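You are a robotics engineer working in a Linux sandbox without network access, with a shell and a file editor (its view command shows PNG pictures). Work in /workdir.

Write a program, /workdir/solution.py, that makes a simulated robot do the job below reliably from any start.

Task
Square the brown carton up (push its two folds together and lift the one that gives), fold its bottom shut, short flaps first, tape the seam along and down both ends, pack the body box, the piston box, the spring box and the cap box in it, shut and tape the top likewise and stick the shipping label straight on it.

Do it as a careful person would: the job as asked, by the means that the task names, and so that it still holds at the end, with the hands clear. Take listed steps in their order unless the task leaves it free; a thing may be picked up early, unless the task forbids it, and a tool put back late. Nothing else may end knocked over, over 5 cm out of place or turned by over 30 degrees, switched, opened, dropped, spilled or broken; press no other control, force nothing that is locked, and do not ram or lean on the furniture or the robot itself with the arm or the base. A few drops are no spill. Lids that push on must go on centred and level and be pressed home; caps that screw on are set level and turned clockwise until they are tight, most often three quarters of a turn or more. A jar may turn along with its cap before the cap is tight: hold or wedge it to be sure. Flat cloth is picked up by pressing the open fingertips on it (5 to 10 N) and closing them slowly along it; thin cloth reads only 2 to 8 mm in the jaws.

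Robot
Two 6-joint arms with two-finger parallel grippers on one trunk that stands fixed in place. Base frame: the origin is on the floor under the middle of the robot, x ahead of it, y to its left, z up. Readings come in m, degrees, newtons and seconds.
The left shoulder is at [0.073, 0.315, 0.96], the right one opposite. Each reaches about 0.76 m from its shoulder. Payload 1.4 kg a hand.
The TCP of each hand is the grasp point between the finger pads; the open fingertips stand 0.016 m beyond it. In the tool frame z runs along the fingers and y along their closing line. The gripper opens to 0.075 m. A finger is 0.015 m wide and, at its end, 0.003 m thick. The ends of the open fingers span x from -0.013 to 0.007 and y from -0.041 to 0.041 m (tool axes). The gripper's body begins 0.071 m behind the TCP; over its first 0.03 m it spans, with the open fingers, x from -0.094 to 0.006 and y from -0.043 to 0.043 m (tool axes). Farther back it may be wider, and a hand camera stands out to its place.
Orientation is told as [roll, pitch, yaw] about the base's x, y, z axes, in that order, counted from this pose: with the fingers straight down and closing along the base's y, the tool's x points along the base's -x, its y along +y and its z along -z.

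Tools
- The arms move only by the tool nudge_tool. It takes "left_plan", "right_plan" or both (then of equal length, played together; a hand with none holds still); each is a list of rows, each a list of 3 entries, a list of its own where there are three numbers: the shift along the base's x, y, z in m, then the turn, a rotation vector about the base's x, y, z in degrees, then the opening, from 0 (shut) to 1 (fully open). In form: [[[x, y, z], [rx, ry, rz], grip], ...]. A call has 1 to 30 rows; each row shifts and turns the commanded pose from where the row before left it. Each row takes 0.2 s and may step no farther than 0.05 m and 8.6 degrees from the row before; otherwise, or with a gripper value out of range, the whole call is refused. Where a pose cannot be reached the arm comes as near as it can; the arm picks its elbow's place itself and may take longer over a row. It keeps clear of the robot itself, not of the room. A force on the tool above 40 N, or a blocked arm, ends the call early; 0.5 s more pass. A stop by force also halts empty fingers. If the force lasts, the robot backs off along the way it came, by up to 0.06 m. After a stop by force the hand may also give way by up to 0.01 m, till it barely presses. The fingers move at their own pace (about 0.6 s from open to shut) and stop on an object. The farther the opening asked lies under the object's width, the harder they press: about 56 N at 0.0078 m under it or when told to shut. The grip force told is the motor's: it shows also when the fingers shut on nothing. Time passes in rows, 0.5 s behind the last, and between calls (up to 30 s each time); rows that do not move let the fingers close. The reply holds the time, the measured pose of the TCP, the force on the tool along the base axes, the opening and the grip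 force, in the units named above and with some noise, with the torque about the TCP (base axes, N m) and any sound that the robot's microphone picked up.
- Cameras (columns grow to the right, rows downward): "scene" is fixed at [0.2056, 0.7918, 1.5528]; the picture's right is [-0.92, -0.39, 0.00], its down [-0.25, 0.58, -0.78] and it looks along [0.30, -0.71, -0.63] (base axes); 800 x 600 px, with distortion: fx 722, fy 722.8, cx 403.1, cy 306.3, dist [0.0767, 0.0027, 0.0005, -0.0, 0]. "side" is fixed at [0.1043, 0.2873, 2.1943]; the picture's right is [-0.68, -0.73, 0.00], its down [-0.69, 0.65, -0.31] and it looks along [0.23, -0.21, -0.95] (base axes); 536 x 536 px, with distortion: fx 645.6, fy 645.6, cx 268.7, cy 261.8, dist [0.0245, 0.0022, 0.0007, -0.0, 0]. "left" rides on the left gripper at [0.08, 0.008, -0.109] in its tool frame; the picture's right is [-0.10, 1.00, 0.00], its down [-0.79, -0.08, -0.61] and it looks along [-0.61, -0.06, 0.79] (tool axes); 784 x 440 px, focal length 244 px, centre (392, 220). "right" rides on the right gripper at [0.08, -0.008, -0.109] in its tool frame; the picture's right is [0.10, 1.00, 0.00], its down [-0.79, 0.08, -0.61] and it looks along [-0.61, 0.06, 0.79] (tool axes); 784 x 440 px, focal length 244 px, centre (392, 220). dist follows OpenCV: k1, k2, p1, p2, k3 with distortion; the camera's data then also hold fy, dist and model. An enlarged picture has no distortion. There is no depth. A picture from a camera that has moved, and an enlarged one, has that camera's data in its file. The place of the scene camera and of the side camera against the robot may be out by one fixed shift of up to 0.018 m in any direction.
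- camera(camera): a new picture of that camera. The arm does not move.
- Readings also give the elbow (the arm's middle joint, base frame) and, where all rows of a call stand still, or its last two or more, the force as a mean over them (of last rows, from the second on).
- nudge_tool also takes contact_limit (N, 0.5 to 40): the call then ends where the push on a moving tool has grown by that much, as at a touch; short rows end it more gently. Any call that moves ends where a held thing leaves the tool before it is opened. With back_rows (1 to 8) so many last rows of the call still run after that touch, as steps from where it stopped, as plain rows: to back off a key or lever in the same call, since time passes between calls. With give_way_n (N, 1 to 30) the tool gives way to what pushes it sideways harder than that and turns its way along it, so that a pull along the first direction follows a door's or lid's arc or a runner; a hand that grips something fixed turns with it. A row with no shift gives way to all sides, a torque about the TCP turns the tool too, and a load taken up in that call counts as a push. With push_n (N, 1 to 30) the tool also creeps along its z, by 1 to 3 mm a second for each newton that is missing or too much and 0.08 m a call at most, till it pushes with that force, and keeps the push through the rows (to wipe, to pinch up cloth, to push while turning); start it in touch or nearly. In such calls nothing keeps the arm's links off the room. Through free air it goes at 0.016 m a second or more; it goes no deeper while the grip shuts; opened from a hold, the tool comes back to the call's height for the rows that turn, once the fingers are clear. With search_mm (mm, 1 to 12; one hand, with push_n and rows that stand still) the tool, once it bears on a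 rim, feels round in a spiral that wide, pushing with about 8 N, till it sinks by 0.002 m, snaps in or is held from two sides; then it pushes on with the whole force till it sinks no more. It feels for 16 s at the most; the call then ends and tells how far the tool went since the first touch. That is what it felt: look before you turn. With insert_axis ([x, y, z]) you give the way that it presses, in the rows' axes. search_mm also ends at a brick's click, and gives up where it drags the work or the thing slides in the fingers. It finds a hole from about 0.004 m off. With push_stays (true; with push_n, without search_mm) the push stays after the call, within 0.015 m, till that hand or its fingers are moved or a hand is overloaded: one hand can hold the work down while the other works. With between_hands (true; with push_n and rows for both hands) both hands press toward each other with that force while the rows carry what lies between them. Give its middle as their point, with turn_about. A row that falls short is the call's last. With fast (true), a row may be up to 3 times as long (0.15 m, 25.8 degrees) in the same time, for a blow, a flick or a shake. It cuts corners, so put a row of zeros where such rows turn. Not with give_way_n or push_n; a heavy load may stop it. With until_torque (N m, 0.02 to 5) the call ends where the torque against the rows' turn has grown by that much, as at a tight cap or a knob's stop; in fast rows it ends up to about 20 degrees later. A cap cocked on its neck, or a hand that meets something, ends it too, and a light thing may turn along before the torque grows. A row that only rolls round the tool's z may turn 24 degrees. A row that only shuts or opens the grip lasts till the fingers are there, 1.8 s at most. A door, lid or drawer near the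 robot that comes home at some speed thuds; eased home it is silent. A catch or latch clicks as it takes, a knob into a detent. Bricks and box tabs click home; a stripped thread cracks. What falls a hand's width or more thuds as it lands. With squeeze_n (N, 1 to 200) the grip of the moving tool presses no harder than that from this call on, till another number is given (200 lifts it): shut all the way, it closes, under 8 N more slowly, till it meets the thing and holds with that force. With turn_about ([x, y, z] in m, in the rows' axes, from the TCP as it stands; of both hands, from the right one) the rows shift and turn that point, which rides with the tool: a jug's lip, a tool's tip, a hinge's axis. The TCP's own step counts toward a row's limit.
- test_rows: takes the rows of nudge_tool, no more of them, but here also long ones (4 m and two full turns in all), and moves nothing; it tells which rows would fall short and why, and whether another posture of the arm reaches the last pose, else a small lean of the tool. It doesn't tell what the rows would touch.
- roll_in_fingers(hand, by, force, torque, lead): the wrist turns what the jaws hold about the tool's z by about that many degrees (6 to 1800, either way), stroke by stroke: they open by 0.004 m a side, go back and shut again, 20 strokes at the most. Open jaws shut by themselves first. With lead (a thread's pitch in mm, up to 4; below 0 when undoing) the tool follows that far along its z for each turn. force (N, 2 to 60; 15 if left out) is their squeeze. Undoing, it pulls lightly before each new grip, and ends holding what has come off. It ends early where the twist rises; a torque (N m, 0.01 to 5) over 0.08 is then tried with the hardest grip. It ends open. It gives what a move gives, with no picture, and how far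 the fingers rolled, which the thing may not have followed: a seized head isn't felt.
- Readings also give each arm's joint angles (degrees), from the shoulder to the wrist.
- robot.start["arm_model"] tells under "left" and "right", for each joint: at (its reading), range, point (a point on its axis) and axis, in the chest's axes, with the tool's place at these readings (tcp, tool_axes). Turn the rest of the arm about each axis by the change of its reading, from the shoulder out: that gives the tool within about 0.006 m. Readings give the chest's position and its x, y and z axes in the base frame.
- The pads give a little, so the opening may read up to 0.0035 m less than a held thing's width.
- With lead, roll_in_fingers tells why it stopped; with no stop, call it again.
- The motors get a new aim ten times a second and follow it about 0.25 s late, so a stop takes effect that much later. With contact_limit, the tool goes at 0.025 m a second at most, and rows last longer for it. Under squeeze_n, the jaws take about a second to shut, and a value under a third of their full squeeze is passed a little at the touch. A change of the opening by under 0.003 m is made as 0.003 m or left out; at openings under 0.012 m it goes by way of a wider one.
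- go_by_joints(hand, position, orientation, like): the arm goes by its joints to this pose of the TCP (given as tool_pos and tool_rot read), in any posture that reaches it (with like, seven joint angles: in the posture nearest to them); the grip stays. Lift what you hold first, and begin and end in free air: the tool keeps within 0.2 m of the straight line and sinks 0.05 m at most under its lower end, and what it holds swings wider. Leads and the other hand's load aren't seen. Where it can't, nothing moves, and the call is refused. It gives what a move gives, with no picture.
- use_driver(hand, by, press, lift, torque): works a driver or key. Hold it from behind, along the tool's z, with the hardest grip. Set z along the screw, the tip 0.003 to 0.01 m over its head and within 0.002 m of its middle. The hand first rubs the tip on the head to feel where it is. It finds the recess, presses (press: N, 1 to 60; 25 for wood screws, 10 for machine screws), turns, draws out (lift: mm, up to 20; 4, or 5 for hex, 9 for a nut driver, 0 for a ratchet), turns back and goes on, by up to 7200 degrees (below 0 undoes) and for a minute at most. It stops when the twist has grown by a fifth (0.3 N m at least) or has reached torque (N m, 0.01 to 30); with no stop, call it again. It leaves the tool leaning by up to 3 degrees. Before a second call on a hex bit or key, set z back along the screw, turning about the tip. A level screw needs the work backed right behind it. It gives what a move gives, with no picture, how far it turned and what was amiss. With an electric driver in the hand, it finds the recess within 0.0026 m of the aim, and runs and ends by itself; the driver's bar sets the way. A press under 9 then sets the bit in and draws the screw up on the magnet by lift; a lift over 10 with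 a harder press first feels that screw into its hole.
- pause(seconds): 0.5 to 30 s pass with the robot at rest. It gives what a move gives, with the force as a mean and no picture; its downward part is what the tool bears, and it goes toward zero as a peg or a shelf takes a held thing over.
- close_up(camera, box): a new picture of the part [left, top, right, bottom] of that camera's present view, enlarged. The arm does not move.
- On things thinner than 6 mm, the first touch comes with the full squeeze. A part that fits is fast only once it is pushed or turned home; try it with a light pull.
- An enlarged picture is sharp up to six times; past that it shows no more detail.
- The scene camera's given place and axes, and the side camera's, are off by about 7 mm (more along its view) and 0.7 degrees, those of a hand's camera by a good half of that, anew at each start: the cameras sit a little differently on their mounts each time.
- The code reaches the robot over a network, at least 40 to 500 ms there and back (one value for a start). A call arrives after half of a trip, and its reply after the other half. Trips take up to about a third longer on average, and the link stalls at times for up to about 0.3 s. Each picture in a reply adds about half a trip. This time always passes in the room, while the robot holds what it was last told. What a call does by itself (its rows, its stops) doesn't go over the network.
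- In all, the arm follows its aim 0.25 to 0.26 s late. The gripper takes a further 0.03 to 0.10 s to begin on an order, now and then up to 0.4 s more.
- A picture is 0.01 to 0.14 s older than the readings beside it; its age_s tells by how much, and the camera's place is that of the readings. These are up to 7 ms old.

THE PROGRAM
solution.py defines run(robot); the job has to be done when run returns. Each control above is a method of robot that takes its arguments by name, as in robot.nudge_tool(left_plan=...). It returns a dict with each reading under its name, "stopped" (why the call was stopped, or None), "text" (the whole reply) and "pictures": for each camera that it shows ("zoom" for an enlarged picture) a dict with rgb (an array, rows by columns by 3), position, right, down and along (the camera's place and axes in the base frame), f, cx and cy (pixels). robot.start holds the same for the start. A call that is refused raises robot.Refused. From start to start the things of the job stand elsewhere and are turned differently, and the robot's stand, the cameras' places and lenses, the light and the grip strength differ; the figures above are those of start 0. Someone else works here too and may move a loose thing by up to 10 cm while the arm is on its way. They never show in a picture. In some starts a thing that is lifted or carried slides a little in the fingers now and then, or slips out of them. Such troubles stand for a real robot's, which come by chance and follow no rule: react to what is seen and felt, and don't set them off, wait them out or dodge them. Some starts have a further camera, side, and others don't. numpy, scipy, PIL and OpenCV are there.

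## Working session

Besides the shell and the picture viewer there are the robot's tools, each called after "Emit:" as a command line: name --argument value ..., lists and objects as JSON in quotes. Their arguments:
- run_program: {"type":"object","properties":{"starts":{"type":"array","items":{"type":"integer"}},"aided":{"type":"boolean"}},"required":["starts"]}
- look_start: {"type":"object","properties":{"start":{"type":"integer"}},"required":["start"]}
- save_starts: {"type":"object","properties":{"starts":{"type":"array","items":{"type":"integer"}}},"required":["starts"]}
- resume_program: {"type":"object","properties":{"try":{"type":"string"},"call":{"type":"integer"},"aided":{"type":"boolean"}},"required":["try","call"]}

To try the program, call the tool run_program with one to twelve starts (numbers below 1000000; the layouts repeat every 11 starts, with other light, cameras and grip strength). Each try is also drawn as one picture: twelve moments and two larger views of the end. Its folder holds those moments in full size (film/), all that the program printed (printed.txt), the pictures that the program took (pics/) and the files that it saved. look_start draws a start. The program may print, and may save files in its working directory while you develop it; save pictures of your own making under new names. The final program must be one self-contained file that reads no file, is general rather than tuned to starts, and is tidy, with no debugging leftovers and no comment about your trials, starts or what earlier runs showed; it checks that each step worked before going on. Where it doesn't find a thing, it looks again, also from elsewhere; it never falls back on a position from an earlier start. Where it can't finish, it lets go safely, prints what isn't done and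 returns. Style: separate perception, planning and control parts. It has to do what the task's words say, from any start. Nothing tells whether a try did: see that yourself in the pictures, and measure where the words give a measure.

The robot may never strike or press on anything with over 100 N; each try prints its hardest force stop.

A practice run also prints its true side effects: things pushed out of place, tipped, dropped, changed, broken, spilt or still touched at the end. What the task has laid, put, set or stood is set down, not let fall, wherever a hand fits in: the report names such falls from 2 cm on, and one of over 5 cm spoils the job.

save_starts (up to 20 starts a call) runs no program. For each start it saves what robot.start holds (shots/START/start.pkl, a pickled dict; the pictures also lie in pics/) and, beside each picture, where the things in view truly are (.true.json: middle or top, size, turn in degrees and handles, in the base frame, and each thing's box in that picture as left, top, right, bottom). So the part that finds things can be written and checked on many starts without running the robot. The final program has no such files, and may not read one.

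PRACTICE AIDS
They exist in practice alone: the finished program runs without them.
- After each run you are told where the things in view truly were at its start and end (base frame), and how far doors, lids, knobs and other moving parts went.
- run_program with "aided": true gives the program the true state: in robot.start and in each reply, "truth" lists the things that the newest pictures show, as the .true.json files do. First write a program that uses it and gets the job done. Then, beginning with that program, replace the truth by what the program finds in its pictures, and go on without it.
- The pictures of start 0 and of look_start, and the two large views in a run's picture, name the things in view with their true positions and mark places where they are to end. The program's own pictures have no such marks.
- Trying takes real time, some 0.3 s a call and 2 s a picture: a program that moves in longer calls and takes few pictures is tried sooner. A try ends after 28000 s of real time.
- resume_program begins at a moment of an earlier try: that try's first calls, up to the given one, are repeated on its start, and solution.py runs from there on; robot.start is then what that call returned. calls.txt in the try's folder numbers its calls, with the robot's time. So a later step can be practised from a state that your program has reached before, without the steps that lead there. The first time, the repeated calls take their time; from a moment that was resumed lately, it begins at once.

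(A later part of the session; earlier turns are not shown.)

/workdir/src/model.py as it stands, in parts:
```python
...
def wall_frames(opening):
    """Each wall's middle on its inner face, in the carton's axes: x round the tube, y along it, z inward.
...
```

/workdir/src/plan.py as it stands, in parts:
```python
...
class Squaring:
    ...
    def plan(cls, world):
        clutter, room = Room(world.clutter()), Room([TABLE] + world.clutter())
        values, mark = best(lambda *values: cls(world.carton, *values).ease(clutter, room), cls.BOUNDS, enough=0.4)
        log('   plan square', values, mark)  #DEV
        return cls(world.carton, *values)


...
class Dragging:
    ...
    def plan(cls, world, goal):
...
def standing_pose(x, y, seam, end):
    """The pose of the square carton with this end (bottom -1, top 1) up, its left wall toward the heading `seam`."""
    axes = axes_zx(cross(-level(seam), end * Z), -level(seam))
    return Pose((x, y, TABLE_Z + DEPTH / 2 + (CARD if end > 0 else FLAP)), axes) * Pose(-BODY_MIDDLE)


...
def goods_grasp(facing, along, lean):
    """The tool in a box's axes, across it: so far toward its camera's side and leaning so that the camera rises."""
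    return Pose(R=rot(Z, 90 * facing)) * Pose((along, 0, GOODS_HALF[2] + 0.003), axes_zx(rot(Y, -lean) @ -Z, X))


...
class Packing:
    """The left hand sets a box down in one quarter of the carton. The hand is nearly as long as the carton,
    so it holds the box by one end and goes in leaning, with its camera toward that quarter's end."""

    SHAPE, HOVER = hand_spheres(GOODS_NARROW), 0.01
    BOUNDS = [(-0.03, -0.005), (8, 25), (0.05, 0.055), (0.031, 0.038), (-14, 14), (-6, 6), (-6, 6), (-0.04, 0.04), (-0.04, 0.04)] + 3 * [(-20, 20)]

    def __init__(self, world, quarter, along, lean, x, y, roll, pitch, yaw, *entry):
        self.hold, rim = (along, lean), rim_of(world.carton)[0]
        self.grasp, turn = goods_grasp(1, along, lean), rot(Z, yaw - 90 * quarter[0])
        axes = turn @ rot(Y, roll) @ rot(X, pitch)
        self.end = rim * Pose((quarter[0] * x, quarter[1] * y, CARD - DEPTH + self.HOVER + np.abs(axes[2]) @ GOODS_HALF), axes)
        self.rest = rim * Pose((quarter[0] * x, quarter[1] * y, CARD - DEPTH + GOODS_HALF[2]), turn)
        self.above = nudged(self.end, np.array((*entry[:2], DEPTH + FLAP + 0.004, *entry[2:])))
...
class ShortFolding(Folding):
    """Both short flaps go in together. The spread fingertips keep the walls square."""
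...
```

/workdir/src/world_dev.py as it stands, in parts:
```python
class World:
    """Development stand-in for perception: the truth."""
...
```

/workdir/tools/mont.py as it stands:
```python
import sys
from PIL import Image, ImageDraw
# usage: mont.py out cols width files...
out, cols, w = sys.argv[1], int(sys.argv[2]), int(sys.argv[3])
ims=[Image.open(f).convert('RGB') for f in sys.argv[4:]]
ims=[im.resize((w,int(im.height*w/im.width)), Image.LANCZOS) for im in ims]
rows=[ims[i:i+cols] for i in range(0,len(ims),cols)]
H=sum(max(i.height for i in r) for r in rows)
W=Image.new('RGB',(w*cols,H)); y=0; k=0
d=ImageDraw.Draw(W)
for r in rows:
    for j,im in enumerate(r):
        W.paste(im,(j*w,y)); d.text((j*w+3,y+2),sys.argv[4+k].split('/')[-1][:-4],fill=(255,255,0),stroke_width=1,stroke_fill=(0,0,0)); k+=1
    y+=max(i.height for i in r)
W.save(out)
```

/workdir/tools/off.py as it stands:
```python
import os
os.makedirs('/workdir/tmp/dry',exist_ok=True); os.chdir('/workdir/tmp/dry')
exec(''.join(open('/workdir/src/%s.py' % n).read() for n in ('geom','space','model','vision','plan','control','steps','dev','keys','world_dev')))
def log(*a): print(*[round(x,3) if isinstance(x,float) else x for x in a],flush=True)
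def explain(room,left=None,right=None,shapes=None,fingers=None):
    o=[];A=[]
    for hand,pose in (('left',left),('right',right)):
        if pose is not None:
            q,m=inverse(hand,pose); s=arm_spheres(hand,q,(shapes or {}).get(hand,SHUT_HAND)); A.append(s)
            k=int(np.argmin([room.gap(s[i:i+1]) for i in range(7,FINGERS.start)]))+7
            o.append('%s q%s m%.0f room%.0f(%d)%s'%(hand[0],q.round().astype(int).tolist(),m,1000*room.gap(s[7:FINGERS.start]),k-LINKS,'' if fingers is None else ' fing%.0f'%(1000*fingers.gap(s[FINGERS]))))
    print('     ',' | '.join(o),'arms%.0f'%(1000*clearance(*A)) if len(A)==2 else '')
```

```bash
cd /workdir/runs; cd $(ls | sort | tail -1); pwd; grep -v " settle \| take_goo " log.txt | cut -c1-170 | head -130
```

```text
/workdir/runs/049_start5
   plan tip [ 55.33 -15.04 -38.19 -12.91  59.47   0.3    5.71  -6.39   0.03   0.01  -1.41] 0.349
261 approach t446 L 419 131 935 e -4 1 -5/-0 1 -0 F 0 -0 -0 w75 | R 377 -59 944 e 0 -2 0/0 0 0 F 2 0 -0 w75
262 pinch t447 L 417 115 922 e -0 1 -3/-0 0 0 F 1 0 0 w75 | R 383 -43 926 e 0 -2 -2/-0 0 -0 F 1 -1 1 w75
265 pinch t450 L 412 106 926 e -3 -0 2/0 -0 -0 F 2 2 -0 w75 | R 386 -33 928 e 1 1 -0/0 -0 0 F -2 -2 0 w75
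266 pinch t451 L 411 104 927 e -3 -2 2/-0 0 -0 F 3 8 0 w75 | R 387 -32 928 e 1 2 0/0 -0 0 F -4 -8 0 w75
267 pinch t453 L 414 106 948 e -4 -2 -1/0 0 -1 F 3 7 -2 w75 | R 392 -30 958 e 3 1 5/1 -1 -0 F -2 -8 -0 w75
   carton [ 0.458 -0.061  0.882] x [ 0.94 -0.33 -0.12] y [-0.13 -0.01 -0.99] open 88 kb=90 fb=90 lb=90 rb=90 n 10 fit 0.0018
      want [ 0.455 -0.061  0.878] [ 0.929 -0.342 -0.139] [-0.13   0.048 -0.99 ] [-84. -28.  72.] [-79. -27. -76.]
269 pinch t455 L 423 112 997 e -5 -2 -1/0 1 -0 F 3 7 -2 w75 | R 402 -26 1011 e 4 0 8/1 -1 0 F -2 -7 -0 w75
   carton [ 0.452 -0.055  0.908] x [ 0.83 -0.33 -0.45] y [-0.45  0.09 -0.89] open 88 kb=90 fb=90 lb=90 rb=90 n 10 fit 0.0018
      want [ 0.447 -0.051  0.902] [ 0.81  -0.308 -0.5  ] [-0.467  0.178 -0.866] [-87. -29.  73.] [-80. -29. -75.]
271 pinch t458 L 431 117 1015 e -7 -2 -2/0 1 -0 F -0 6 -1 w75 | R 411 -21 1029 e 3 0 7/1 -1 0 F -3 -7 -1 w75
   carton [ 0.446 -0.047  0.914] x [ 0.71 -0.32 -0.63] y [-0.62  0.17 -0.77] open 88 kb=90 fb=90 lb=90 rb=90 n 10 fit 0.0019
      want [ 0.432 -0.036  0.902] [ 0.574 -0.225 -0.787] [-0.733  0.287 -0.617] [-89. -28.  73.] [-81. -31. -75.]
273 pinch t462 L 505 90 1018 e -1 -2 14/-1 -2 -1 F 0 7 0 w75 | R 477 -45 1020 e 1 3 10/1 -2 1 F -4 -7 0 w75
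   carton [ 0.494 -0.064  0.904] x [ 0.46 -0.25 -0.85] y [-0.81  0.29 -0.52] open 88 kb=90 fb=90 lb=90 rb=90 n 10 fit 0.0016
      want [ 0.478 -0.054  0.885] [ 0.319 -0.125 -0.94 ] [-0.875  0.343 -0.342] [-91. -27.  71.] [-77. -20. -75.]
275 pinch t465 L 569 63 969 e -4 -3 5/-0 -0 -1 F 1 7 -0 w75 | R 542 -70 980 e -1 5 7/1 -1 1 F -4 -8 1 w75
   carton [ 0.523 -0.076  0.862] x [-0.02 -0.06 -1.  ] y [-0.93  0.36  0.  ] open 88 kb=90 fb=90 lb=90 rb=90 n 11 fit 0.0022
      want [ 0.519 -0.071  0.849] [ 0. -0. -1.] [-0.931  0.365 -0.   ] [-85. -17.  70.] [-77. -17. -74.]
277 pinch t467 L 569 62 956 e -4 -4 -0/-0 0 -0 F 3 7 2 w75 | R 544 -71 974 e 1 3 9/1 -1 1 F -3 -6 2 w75
278 pinch t469 L 574 75 964 e -3 -2 3/-0 -0 -0 F -2 0 0 w75 | R 539 -85 967 e -0 0 -2/-0 0 0 F 1 1 -1 w75
279 withdraw t470 L 581 93 977 e -3 -1 0/-0 0 -0 F -2 -0 -1 w75 | R 532 -104 984 e 0 0 -0/-0 -0 0 F 1 1 -0 w75
   carton [ 0.53  -0.073  0.848] x [ 0.01  0.03 -1.  ] y [-0.95  0.32  0.  ] open 88 kb=90 fb=90 lb=90 rb=90 n 11 fit 0.0022
== checkpoint over call 280
   plan flap carry [ -0.033 -27.239   0.034  -0.027  -0.082   0.051  12.965] [((0, 'left', 'back', -1), 0.22), ((180, 'right', 'left', 1), 0.53)]
282 carry_by t484 L 299 363 1030 e -1 3 -0/0 -1 -0 F 1 -0 1 w75 | R 414 45 953 e 1 -1 -2/-1 0 0 F -1 1 -0 w41
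283 carry_by t485 R 467 51 955 e -1 -3 -1/-0 -0 -0 F -1 -2 2 w41
285 set_grip t488 R 469 57 955 e 0 3 -1/-0 -0 0 F -1 -1 -0 w3
   flap grip 0.003
287 carry_by t495 R 442 -50 924 e 2 -2 2/0 -0 -0 F 1 1 0 w3
   carton [0.366 0.072 0.814] x [ 0.25  0.96 -0.09] y [0.01 0.09 1.  ] open 88 kb=90 fb=90 lb=90 rb=90 lt=-5 n 10 fit 0.0017
290 carry_by t498 R 439 -48 892 e -1 -1 0/-0 1 0 F -1 -1 5 w3
   carton [0.361 0.077 0.792] x [ 0.25  0.97 -0.  ] y [ 0.01 -0.    1.  ] open 88 kb=90 fb=90 lb=90 rb=90 n 9 fit 0.0018
292 set_grip t500 R 437 -49 889 e -2 -1 -3/-0 1 0 F 0 -0 1 w42
293 carry_by t501 R 417 -44 936 e -1 -2 -0/0 0 -0 F 0 -0 -0 w42
   carton [0.361 0.077 0.791] x [ 0.24  0.97 -0.  ] y [-0.  0.  1.] open 88 kb=90 fb=90 lb=90 rb=90 n 10 fit 0.0018
== checkpoint placed call 294
295 pack_all t504 R 301 -363 1032 e 1 -3 2/-0 -0 -0 F 0 -1 0 w42
   plan pack piston box (1, 1) [-0.03  22.344  0.05   0.031 14.    -6.     2.    -0.018  0.032  0.848 -0.037 -3.63 ] 0.516
   plan goods turn piston box [  0.041  -0.055  93.818  -0.    -18.817] 0.656
302 pack t522 L 446 352 791 e 3 -0 1/0 -0 -0 F 0 1 0 w47
304 leave_go t524 L 441 351 782 e -2 -1 1/0 0 0 F -0 -1 4 w47
305 leave_go t525 L 441 351 782 e -2 -1 1/0 0 -0 F -1 0 1 w68
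306 pack t526 L 444 351 835 e 1 -1 3/0 -1 0 F 1 -0 -0 w68
   goods piston box [0.442, 0.35, 0.762] 1.0 0
314 pack t543 L 438 62 993 e 1 0 1/-0 -0 0 F 0 0 -1 w47
315 pack t544 L 441 57 953 e -1 3 0/-0 -0 0 F -1 0 -1 w47
319 pack t550 L 455 27 804 e 1 -3 -1/-0 -0 -0 F -0 0 1 w47
324 leave_go t554 L 454 31 799 e 1 0 5/-0 0 0 F -0 1 3 w47
325 leave_go t555 L 454 31 796 e -0 1 3/-0 0 0 F -0 -1 1 w55
326 pack t558 L 440 53 949 e -1 -1 -4/0 0 0 F -1 -1 -0 w55
      want [0.453 0.002 0.764]
   goods piston box [0.458, 0.007, 0.764] -11.0 0
   carton [0.361 0.076 0.79 ] x [ 0.24  0.97 -0.  ] y [0. 0. 1.] open 88 kb=90 fb=90 lb=90 rb=90 n 10 fit 0.0018
   plan pack body box (1, -1) [-0.03  15.193  0.054  0.031 -6.961 -5.997 -5.813  0.027  0.033 -9.55  -7.081  5.299] 0.144
   plan goods turn body box [-0.003 -0.068 95.     0.    -4.38 ] 1.0
335 pack t577 L 432 396 790 e 2 1 -0/-0 -0 0 F -0 -1 -1 w47
338 leave_go t580 L 431 397 785 e 1 1 4/0 -0 0 F 1 1 4 w47
339 leave_go t582 L 431 397 786 e 1 2 5/0 -0 0 F 0 -0 0 w68
340 pack t583 L 430 396 831 e -0 1 -1/0 -0 -0 F 0 1 -1 w68
   goods body box [0.433, 0.396, 0.762] 7.0 0
351 pack t609 L 426 76 986 e -0 2 -0/-0 -0 -0 F -2 1 -1 w47
352 pack t611 L 419 67 947 e -1 2 -0/-0 -0 0 F -0 0 -0 w47
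355 pack t616 L 404 37 802 e -1 -0 -1/-0 -0 -0 F 0 0 -0 w47
357 leave_go t618 L 405 37 799 e 0 -0 7/-0 -0 0 F -0 1 3 w47
   !! body 357 leave_goods left -0.007
358 leave_go t620 L 405 37 800 e 0 0 8/-0 -0 0 F -0 -0 -0 w55
   !! body 358 leave_goods left -0.007
359 pack t623 L 421 64 946 e -0 -1 -2/0 0 -0 F -1 -1 -1 w55
      want [0.393 0.012 0.764]
   goods body box [0.397, 0.018, 0.764] 160.0 0
   goods piston box [0.458, 0.006, 0.764] -11.0 0
   carton [0.361 0.075 0.79 ] x [ 0.24  0.97 -0.  ] y [0. 0. 1.] open 88 kb=90 fb=90 lb=90 rb=90 n 10 fit 0.0018
   plan pack cap box (-1, 1) [ -0.028  20.403   0.052   0.031 -13.242  -6.     -5.944  -0.04   -0.032  -0.86   -5.022  -4.095] 0.54
   plan goods turn cap box [ -0.009  -0.072  95.      0.    -15.184] 0.999
369 pack t643 L 428 405 793 e 2 4 3/0 -1 0 F 0 -1 -0 w47
373 leave_go t646 L 426 401 781 e -0 -1 0/0 -0 -0 F -1 0 3 w47
374 leave_go t648 L 425 400 780 e -1 -1 -1/0 0 -0 F 0 -0 1 w68
375 pack t649 L 426 400 833 e 0 -1 1/0 -0 -0 F -0 0 -1 w68
   goods cap box [0.427, 0.399, 0.762] 8.0 0
384 pack t669 L 420 49 991 e -2 3 1/0 -0 0 F -1 2 -2 w47
385 pack t670 L 430 57 952 e -2 3 1/0 -0 -0 F -0 1 -1 w47
388 pack t676 L 466 79 805 e 1 2 -0/-0 -0 0 F -0 -0 1 w47
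390 leave_go t678 L 467 77 799 e 2 -0 6/-0 -0 -0 F -0 -1 4 w47
391 leave_go t679 L 467 76 801 e 2 -1 8/-0 -1 -0 F -1 0 0 w55
392 pack t682 L 434 58 947 e 2 3 -4/0 0 0 F 1 0 1 w55
      want [0.478 0.1   0.763]
   goods cap box [0.483, 0.099, 0.764] -22.0 0
   carton [0.361 0.075 0.791] x [0.24 0.97 0.  ] y [ 0. -0.  1.] open 88 kb=90 fb=90 lb=90 rb=90 n 11 fit 0.0019
   plan pack spring box (-1, -1) [ -0.03   14.552   0.051   0.031   6.847  -6.      6.      0.01   -0.031 -19.512 -19.947   1.947] 0.069
   plan goods turn spring box [  0.032  -0.025  95.     -0.    -18.586] 0.998
402 pack t705 L 475 364 792 e 2 3 2/0 -1 0 F -0 0 0 w47
406 leave_go t709 L 476 361 781 e 3 -0 0/0 -0 0 F 0 0 2 w47
407 leave_go t710 L 476 361 781 e 3 -0 0/0 -0 -0 F -0 0 1 w68
408 pack t711 L 476 361 830 e 3 -0 -2/0 -0 0 F -1 0 -0 w68
   goods spring box [0.478, 0.359, 0.762] 4.0 0
   !! STOP 415 stopped in row 5 (left hand): the held thing left the tool; the commanded pose is now the measured one ['stopped in row 5 (left hand): the held thing left 
417 pack t732 L 422 63 999 e 3 0 3/-0 -0 -0 F -1 2 -1 w0
418 pack t734 L 421 69 959 e 2 1 3/0 -0 -0 F -1 0 -1 w0
421 pack t739 L 417 87 804 e -0 2 1/0 -0 0 F 0 0 0 w0
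424 leave_go t742 L 423 81 798 e 6 -4 6/-1 -2 0 F -1 2 2 w0
   ! 424  ['the left forearm leant on something, up to 5 N']
   !! body 424 leave_goods left -0.005
425 leave_go t743 L 424 81 797 e 7 -5 6/-2 -2 0 F -1 -0 1 w55
   ! 425  ['the left forearm leant on something, up to 5 N']
   !! body 425 leave_goods left -0.005
426 pack t746 L 417 70 948 e -2 1 -8/1 1 -0 F 2 -1 0 w55
   ! 426  ['the left forearm leant on something, up to 5 N']
      want [0.418 0.113 0.764]
   goods spring box [0.478, 0.382, 0.762] 4.0 0
   goods cap box [0.491, 0.1, 0.764] -17.0 0
   carton [0.362 0.076 0.79 ] x [0.24 0.97 0.  ] y [-0. -0.  1.] open 88 kb=90 fb=90 lb=90 rb=90 n 11 fit 0.0017
== checkpoint packed call 428
```

```bash
cd /workdir
cd runs/049_start5; sed -n '/^41[0-6]/p;/^30[7-9]/p;/^31[0-3]/p;/^34[2-9]/p;/^350/p' log.txt | cut -c1-140; ls; python3 /workdir/tools/mont.py /workdir/tmp/m.png 2 640 z*.png
```

```text
308 take_goo t529 L 440 381 830 e -1 1 -2/0 -0 0 F -0 -1 0 w68
309 take_goo t531 L 439 381 781 e -2 1 -1/-0 -0 0 F 1 0 2 w68
310 settle t532 L 439 380 782 e -3 -0 -0/-0 0 0 F -1 -1 -0 w68
311 settle t532 L 440 380 781 e -1 -0 -1/-0 0 0 F -2 -1 1 w68
312 take_goo t535 L 441 380 781 e -1 0 -1/-0 1 0 F -1 -0 2 w47
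313 take_goo t536 L 441 380 835 e 0 0 -2/-0 0 0 F 0 -0 -2 w47
343 take_goo t591 L 431 370 830 e -6 3 -2/0 1 0 F -0 0 0 w68
344 take_goo t592 L 433 369 781 e -4 3 -1/-0 0 0 F 0 0 0 w68
345 settle t593 L 431 367 778 e -6 0 -4/0 1 0 F -2 0 1 w68
346 settle t594 L 436 366 779 e -0 -0 -3/-0 0 -0 F 0 -0 -2 w68
347 settle t595 L 439 365 781 e 2 -1 -1/-0 -0 -0 F -1 0 1 w68
348 take_goo t597 L 441 365 784 e 4 -1 2/-0 -1 -0 F 1 0 0 w47
349 take_goo t599 L 440 366 839 e 3 -1 2/-0 -1 -0 F -1 0 -1 w47
410 take_goo t713 L 475 392 832 e -1 3 -0/-0 -0 0 F -1 -2 0 w68
411 take_goo t715 L 473 392 782 e -3 3 -0/-0 0 0 F 1 0 -0 w68
412 settle t716 L 473 392 780 e -3 3 -2/-0 0 0 F -2 0 0 w68
413 settle t716 L 476 390 784 e -0 1 2/-0 0 0 F -0 2 -0 w68
414 take_goo t719 L 476 389 784 e 0 -0 2/0 0 -0 F 1 1 1 w47
415 take_goo t722 L 477 388 841 e 2 -1 4/0 0 0 F -2 0 0 w0
calls.txt
cp_over.pkl
cp_packed.pkl
cp_placed.pkl
film
film.png
log.txt
pics
printed.txt
solution.py
z319.pkl
z319.png
z355.pkl
z355.png
z388.pkl
z388.png
z421.pkl
z421.png
```

View /workdir/tmp/m.png

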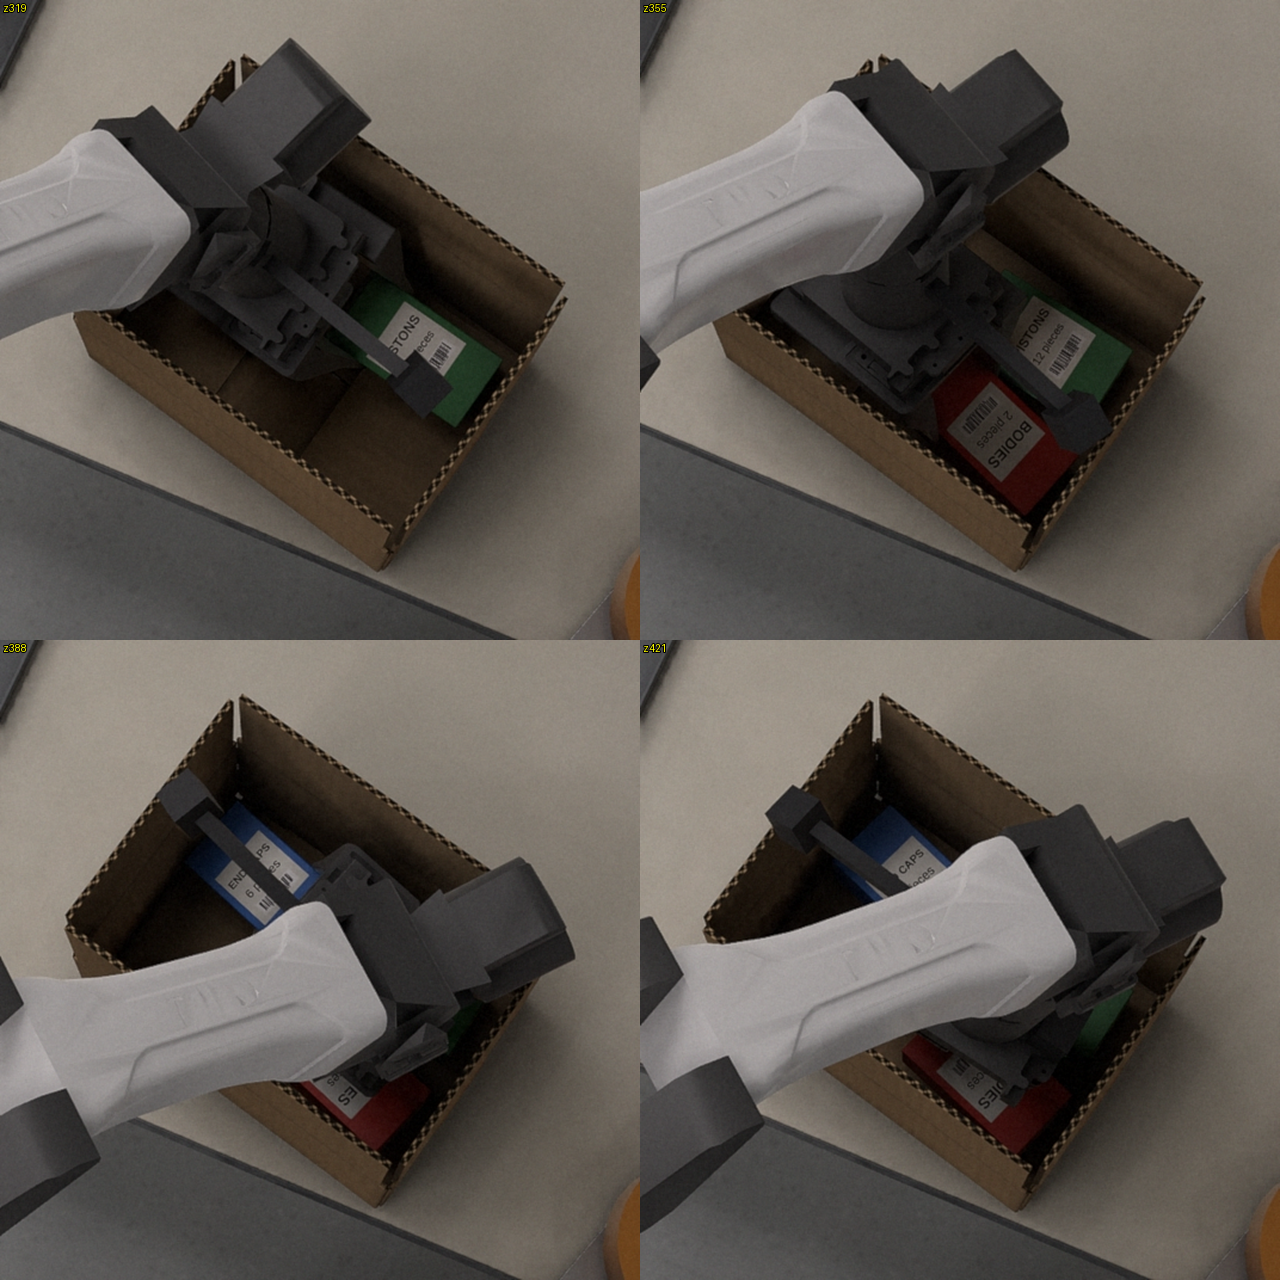

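```bash
cd /workdir; sed -n '/^class Folding/,$p' src/plan.py
```

```text
class Folding:
    """Each hand pushes one of two opposite flaps in, so that the pushes cancel."""

    def __init__(self, world, last):
        self.rim, self.last, self.along = rim_of(world.carton)[0], last, 0.0

    def way(self, hand):
        """The way from the rim's middle to this hand's flap."""
        return self.AXIS * SIDE[hand] * np.sign(self.rim.R[1] @ self.AXIS)

    def hand(self, hand, fold, off=0.0, radius=None):
        """The hand so far off the flap at this fold, and the push that the flap takes there."""
        radius = radius or np.interp(fold, *self.RADII)
        point, inward = flap_face(self.rim, self.way(hand), fold, radius, self.along)
        return self.contact(hand, fold, point - off * inward, inward), inward * self.MOMENT / radius * np.clip(fold / 20, 0, 1)

    def fold_at(self, hand, tip):
        """The fold of the flap when the hand's fingertips are here."""
        folds = np.arange(-10, self.last + 10, 2)
        return folds[np.argmin([np.linalg.norm(self.hand(hand, fold)[0] * FINGERTIP - tip) for fold in folds])]

    def marks(self, rooms):
        return [ease(room, *(self.hand(hand, fold)[0] for hand, fold in zip(SIDE, folds)), self.SHAPES) for folds, room in rooms.items()]

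    @classmethod
    def plan(cls, world, last):
        stages = cls.stages(last)
        ways = [cls(world, last, *np.mean(cls.BOUNDS, axis=1)).way(hand) for hand in SIDE]
        rooms = dict(zip(stages, rooms_with(world, [zip(ways, folds) for folds in stages])))

        def score(*values):
            plan = cls(world, last, *values)
            return blend(plan.marks(rooms) + [1.2]) - plan.cost

        values, mark = best(score, cls.BOUNDS, 24, 2, 0.2)
        log('   plan fold', values.round(2), mark)  #DEV
        return cls(world, last, *values), mark


class ShortFolding(Folding):
    """Both short flaps go in together. The spread fingertips keep the walls square."""

    AXIS, MOMENT, RADII = X, 0.28, ((0, 90), (0.06, 0.06))
    OPENINGS = {'left': 0.06, 'right': 0.06}
    SHAPES = {hand: hand_spheres(opening) for hand, opening in OPENINGS.items()}
    BOUNDS = 2 * [(45, 68), (5, 58), (-20, 20), (-20, 20)]

    def __init__(self, world, last, *values):
        super().__init__(world, last)
        self.leans = {'left': values[:4], 'right': values[4:]}
        self.cost = 0.008 * np.abs(values[2:4] + values[6:]).sum()

    @staticmethod
    def stages(last):
        return [(fold, fold) for fold in np.linspace(0, last, 4)]

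    def contact(self, hand, fold, point, inward):
        lean, sideways = (np.interp(fold, (0, self.last), self.leans[hand][k:k + 2]) for k in (0, 2))
        axes = self.rim.R @ rot(self.way(hand), sideways) @ aim(heading(-self.way(hand)), lean)
        return pressing(point, axes, inward, self.OPENINGS[hand])


class LongFolding(Folding):
    """The right hand folds its flap with one finger and hooks the other over the carton's edge, while the left hand braces.
    Then the left hand folds its own, takes it anew, open across the seam, and ends with a finger on each flap."""

    AXIS, MOMENT, RADII, BRACE, HOOK = Y, 0.36, ((55, 80), (0.06, 0.054)), 0.032, 0.054
    OPENINGS = {'left': 0.0, 'right': FULL_OPENING}
    SHAPES = {hand: hand_spheres(opening) for hand, opening in OPENINGS.items()}
    BOUNDS = NATURAL + [(5, 50), (17, 24), (-10, 10), (-0.035, 0.0), (0.055, 0.082), (10, 42)]

    def __init__(self, world, last, *values):
        super().__init__(world, last)
        self.near = -np.sign(self.rim.R[0, 0])
        self.along, self.place, self.lean = self.near * values[6], self.near * values[7], values[8]
        self.turns = {'left': natural('left', self.rim.p, *values[:3]), 'right': self.across('right', *values[3:6])}
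        self.cost = 0.005 * abs(values[5]) + 3 * abs(values[6])

    @staticmethod
    def stages(last):
        return [(0, 0), (0, 45), (0, 90), (45, 90), (90, 90)]

    def across(self, hand, lean, tilt=0.0, twist=0.0):
        """Tool axes that close across the seam, leaning along it and tilted away from the other hand."""
        return self.rim.R @ rot(X, -self.way(hand)[1] * tilt) @ aim(heading(-self.near * X) + twist, lean)

    def contact(self, hand, fold, point, inward):
        axes = self.turns[hand]
        outward = axes[:, 1] * np.sign(axes[:, 1] @ self.rim.R @ self.way(hand))
        return pressing(point, axes, inward).shifted(self.OPENINGS[hand] / 2 * outward)

    def seam_hand(self, fold, off=0.0):
        """The left hand across the seam, with one finger so far off its flap at this fold, and the way into the flap."""
        way = self.way('left')
        point, inward = flap_face(self.rim, way, fold, (WIDTH - SEAM_OPENING) / 2, self.place)
        return pressing(point - off * inward, self.across('left', self.lean), inward).shifted(-SEAM_OPENING / 2 * self.rim.R @ way), inward

    def marks(self, rooms):
        shapes, hook = {**self.SHAPES, 'left': SEAM_HAND}, self.hand('right', 90)[0]
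        return super().marks(rooms) + [ease(rooms[90, 90], self.seam_hand(*stage)[0], hook, shapes) for stage in ((40, 0.01), (90, 0))] + [
            ease(rooms[0, 0], self.hand('left', 0, 0, self.BRACE)[0])]


class Taping:
    """The roller goes up the far end, along the seam and down the near end, while the left hand holds the carton.

    Places are those of the roller's axle, in the axes of the rim."""

    END, TOP, DROP = LENGTH / 2 + CARD + 0.008, 0.009, 0.055
    BOUNDS = [(0, 14), (0, 40), (54, 70), (-0.05, 0.06)] + NATURAL

    def __init__(self, world, grasp, first_tilt, middle_tilt, last_tilt, place, *turns):
        rim = rim_of(world.carton)[0]
        self.rim, self.grasp = Pose(rim.p, axes_zx(Z, -np.sign(rim.R[0, 0]) * rim.R[:, 0])), grasp
        self.tilts, self.shift = (first_tilt, middle_tilt, last_tilt), np.zeros(3)
        point = self.rim * vec(place, -WIDTH / 2 + 0.018, CARD / 2)
        self.steady = pressing(point, natural('left', point, *turns), -Z)

    def hand(self, place, height, tilt=None):
        """At no tilt the gun's nose points down; with more, the handle leads."""
        tilt = np.interp(place, (-self.END, -0.04, self.END - 0.02), self.tilts) if tilt is None else tilt
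        axes = self.rim.R @ np.column_stack([-Z, -X, Y]) @ rot(Z, tilt)
        return touching(self.rim * (vec(place, 0, height) + self.shift), axes, ROLLER) * self.grasp

    @classmethod
    def plan(cls, world, grasp, seam_hold):
        room = rooms_with(world, [[(way, 90) for way in (X, -X, Y, -Y)]])[0]
        clutter = Room(world.clutter(gun=False) + [TABLE])
        gun = hand_spheres(0.022, placed(grasp.inv(), GUN_SPHERES))

        def score(*values):
            plan = cls(world, grasp, *values)
            early = [plan.hand(-cls.END - 0.015, -cls.DROP), plan.hand(-0.05, cls.TOP)]
            late = [plan.hand(place, cls.TOP) for place in (-0.05, 0.02, cls.END)] + [plan.hand(cls.END, -cls.DROP, tilt) for tilt in (None, 30)]
            marks = [ease(room, seam_hold, hand, {'left': SEAM_HAND, 'right': gun}, None) for hand in early]
            marks += [ease(room, right=early[0], shapes={'right': gun}, fingers=clutter)]
            return blend(marks + [ease(room, plan.steady, hand, {'right': gun}, None) for hand in late] + [1.2]) - 2 * abs(values[3])

        values, mark = best(score, cls.BOUNDS, enough=0.3)
        log('   plan tape', values.round(2), mark)  #DEV
        return cls(world, grasp, *values), mark


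CAMERA_AXES = np.array([[0, 1, 0], [-0.79, 0, -0.61], [-0.61, 0, 0.79]]).T
CAMERA = {hand: Pose((0.08, 0.008 * side, -0.109), rot(Z, 5.7 * side) @ axes_zx(CAMERA_AXES[:, 2], Y)) for hand, side in SIDE.items()}


def plan_look(room, hand, target, eye, shape=OPEN_HAND):
    """A free pose from which the hand's camera, near the place `eye`, has the target in the open part of its picture."""
    def pose(x, y, z, *turns):
        return touching(eye + (x, y, z), natural(hand, eye, *turns), CAMERA[hand].p)

    def score(*values):
        right, down, along = (pose(*values) * CAMERA[hand]).inv() * target
        off = math.hypot(math.atan2(right, along) / 2, math.atan2(down, along) + 0.36)
        return blend([ease(room, **{hand: pose(*values)}, shapes={hand: shape}, fingers=room), 0.6]) - 3 * off ** 2 - 6 * np.linalg.norm(values[:3])

    values, mark = best(score, [(-0.1, 0.1)] * 3 + [(-30, 80)] + NATURAL[1:], 20, 2, 0.2)
    log('   plan look', values.round(2), mark)  #DEV
    return pose(*values)
```

```bash
cd /workdir; sed -i 's/GOODS_HALF\[2\] + 0.003), axes_zx/GOODS_HALF[2] - 0.001), axes_zx/; s/BOUNDS = \[(-0.03, -0.005), (8, 25)/BOUNDS = [(-0.028, -0.005), (8, 25)/' src/plan.py; cat > tmp/q6.py <<'E'
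exec(open('/workdir/tools/off.py').read())
import sys
def log(*a): pass
k=int(sys.argv[1])
for x in (0.42,0.46,0.50):
  for y in ((-0.03,0.07),(0.02,0.12))[k]:
    o=[]
    for seam in (55,66,77,88):
      world=World(5); world.flaps={(w,-1):90 for w in wall_frames(90)}; world.opening=90; world.gun=None; world.goods={}
      world.carton=standing_pose(x,y,seam,1)
      m=[Packing.plan(world,'a',q)[1] for q in ((1,1),(1,-1),(-1,-1))]
      o.append('%d: %5.2f %5.2f %5.2f s%5.2f'%(seam,*m,ShortFolding.plan(world,133)[1]))
    print(x,'%5.2f'%y,*o,sep=' | ',flush=True)
E
time (python3 tmp/q6.py 0 > tmp/o0 & python3 tmp/q6.py 1 > tmp/o1; wait); sort tmp/o0 tmp/o1
```

```text
0.42 |  0.02 | 55: -0.08  0.70  0.70 s-0.74 | 66: -0.05  0.67  0.65 s 0.29 | 77: -0.09  0.53  0.18 s 0.55 | 88: -0.18  0.28 -0.46 s 0.57
0.42 |  0.07 | 55: -0.05  0.71  0.68 s-1.24 | 66: -0.05  0.70  0.70 s-0.26 | 77: -0.03  0.65  0.47 s 0.53 | 88:  0.01  0.49 -0.12 s 0.57
0.42 |  0.12 | 55: -0.03  0.71  0.68 s-1.74 | 66: -0.05  0.71  0.70 s-0.81 | 77: -0.03  0.70  0.67 s 0.07 | 88:  0.02  0.59  0.26 s 0.54
0.42 | -0.03 | 55: -0.19  0.68  0.70 s-0.22 | 66: -0.31  0.64  0.48 s 0.48 | 77: -0.46  0.47 -0.11 s 0.57 | 88: -0.58  0.27 -0.76 s 0.57
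0.46 |  0.02 | 55: -0.11  0.69  0.70 s-1.04 | 66: -0.22  0.68  0.68 s 0.13 | 77: -0.36  0.59  0.31 s 0.52 | 88: -0.52  0.39 -0.31 s 0.57
0.46 |  0.07 | 55: -0.05  0.71  0.68 s-1.60 | 66: -0.09  0.70  0.71 s-0.44 | 77: -0.08  0.67  0.56 s 0.46 | 88: -0.16  0.50  0.01 s 0.57
0.46 |  0.12 | 55: -0.02  0.70  0.68 s-2.19 | 66: -0.05  0.70  0.70 s-1.01 | 77: -0.07  0.70  0.69 s 0.01 | 88: -0.03  0.62  0.34 s 0.54
0.46 | -0.03 | 55: -0.46  0.67  0.69 s-0.49 | 66: -0.64  0.65  0.57 s 0.43 | 77: -0.85  0.25  0.04 s 0.56 | 88: -0.95 -0.17 -0.61 s 0.57
0.5 |  0.02 | 55: -0.37  0.68  0.68 s-3.38 | 66: -0.57  0.68  0.60 s-0.05 | 77: -0.80  0.58  0.39 s 0.48 | 88: -0.93 -0.02 -0.19 s 0.57
0.5 |  0.07 | 55: -0.09  0.70  0.68 s-3.60 | 66: -0.22  0.69  0.70 s-0.62 | 77: -0.35  0.67  0.61 s 0.41 | 88: -0.50  0.43  0.11 s 0.56
0.5 |  0.12 | 55: -0.03  0.65  0.69 s-4.26 | 66: -0.06  0.70  0.70 s-1.23 | 77: -0.11  0.69  0.70 s-0.07 | 88: -0.22  0.61  0.40 s 0.51
0.5 | -0.03 | 55: -1.05  0.47  0.58 s-3.64 | 66: -1.30 -0.41  0.62 s 0.24 | 77: -1.40 -0.97  0.15 s 0.51 | 88: -1.53 -1.32 -0.48 s 0.57
real	3m46.448s
user	7m24.679s
sys	0m0.100s
```

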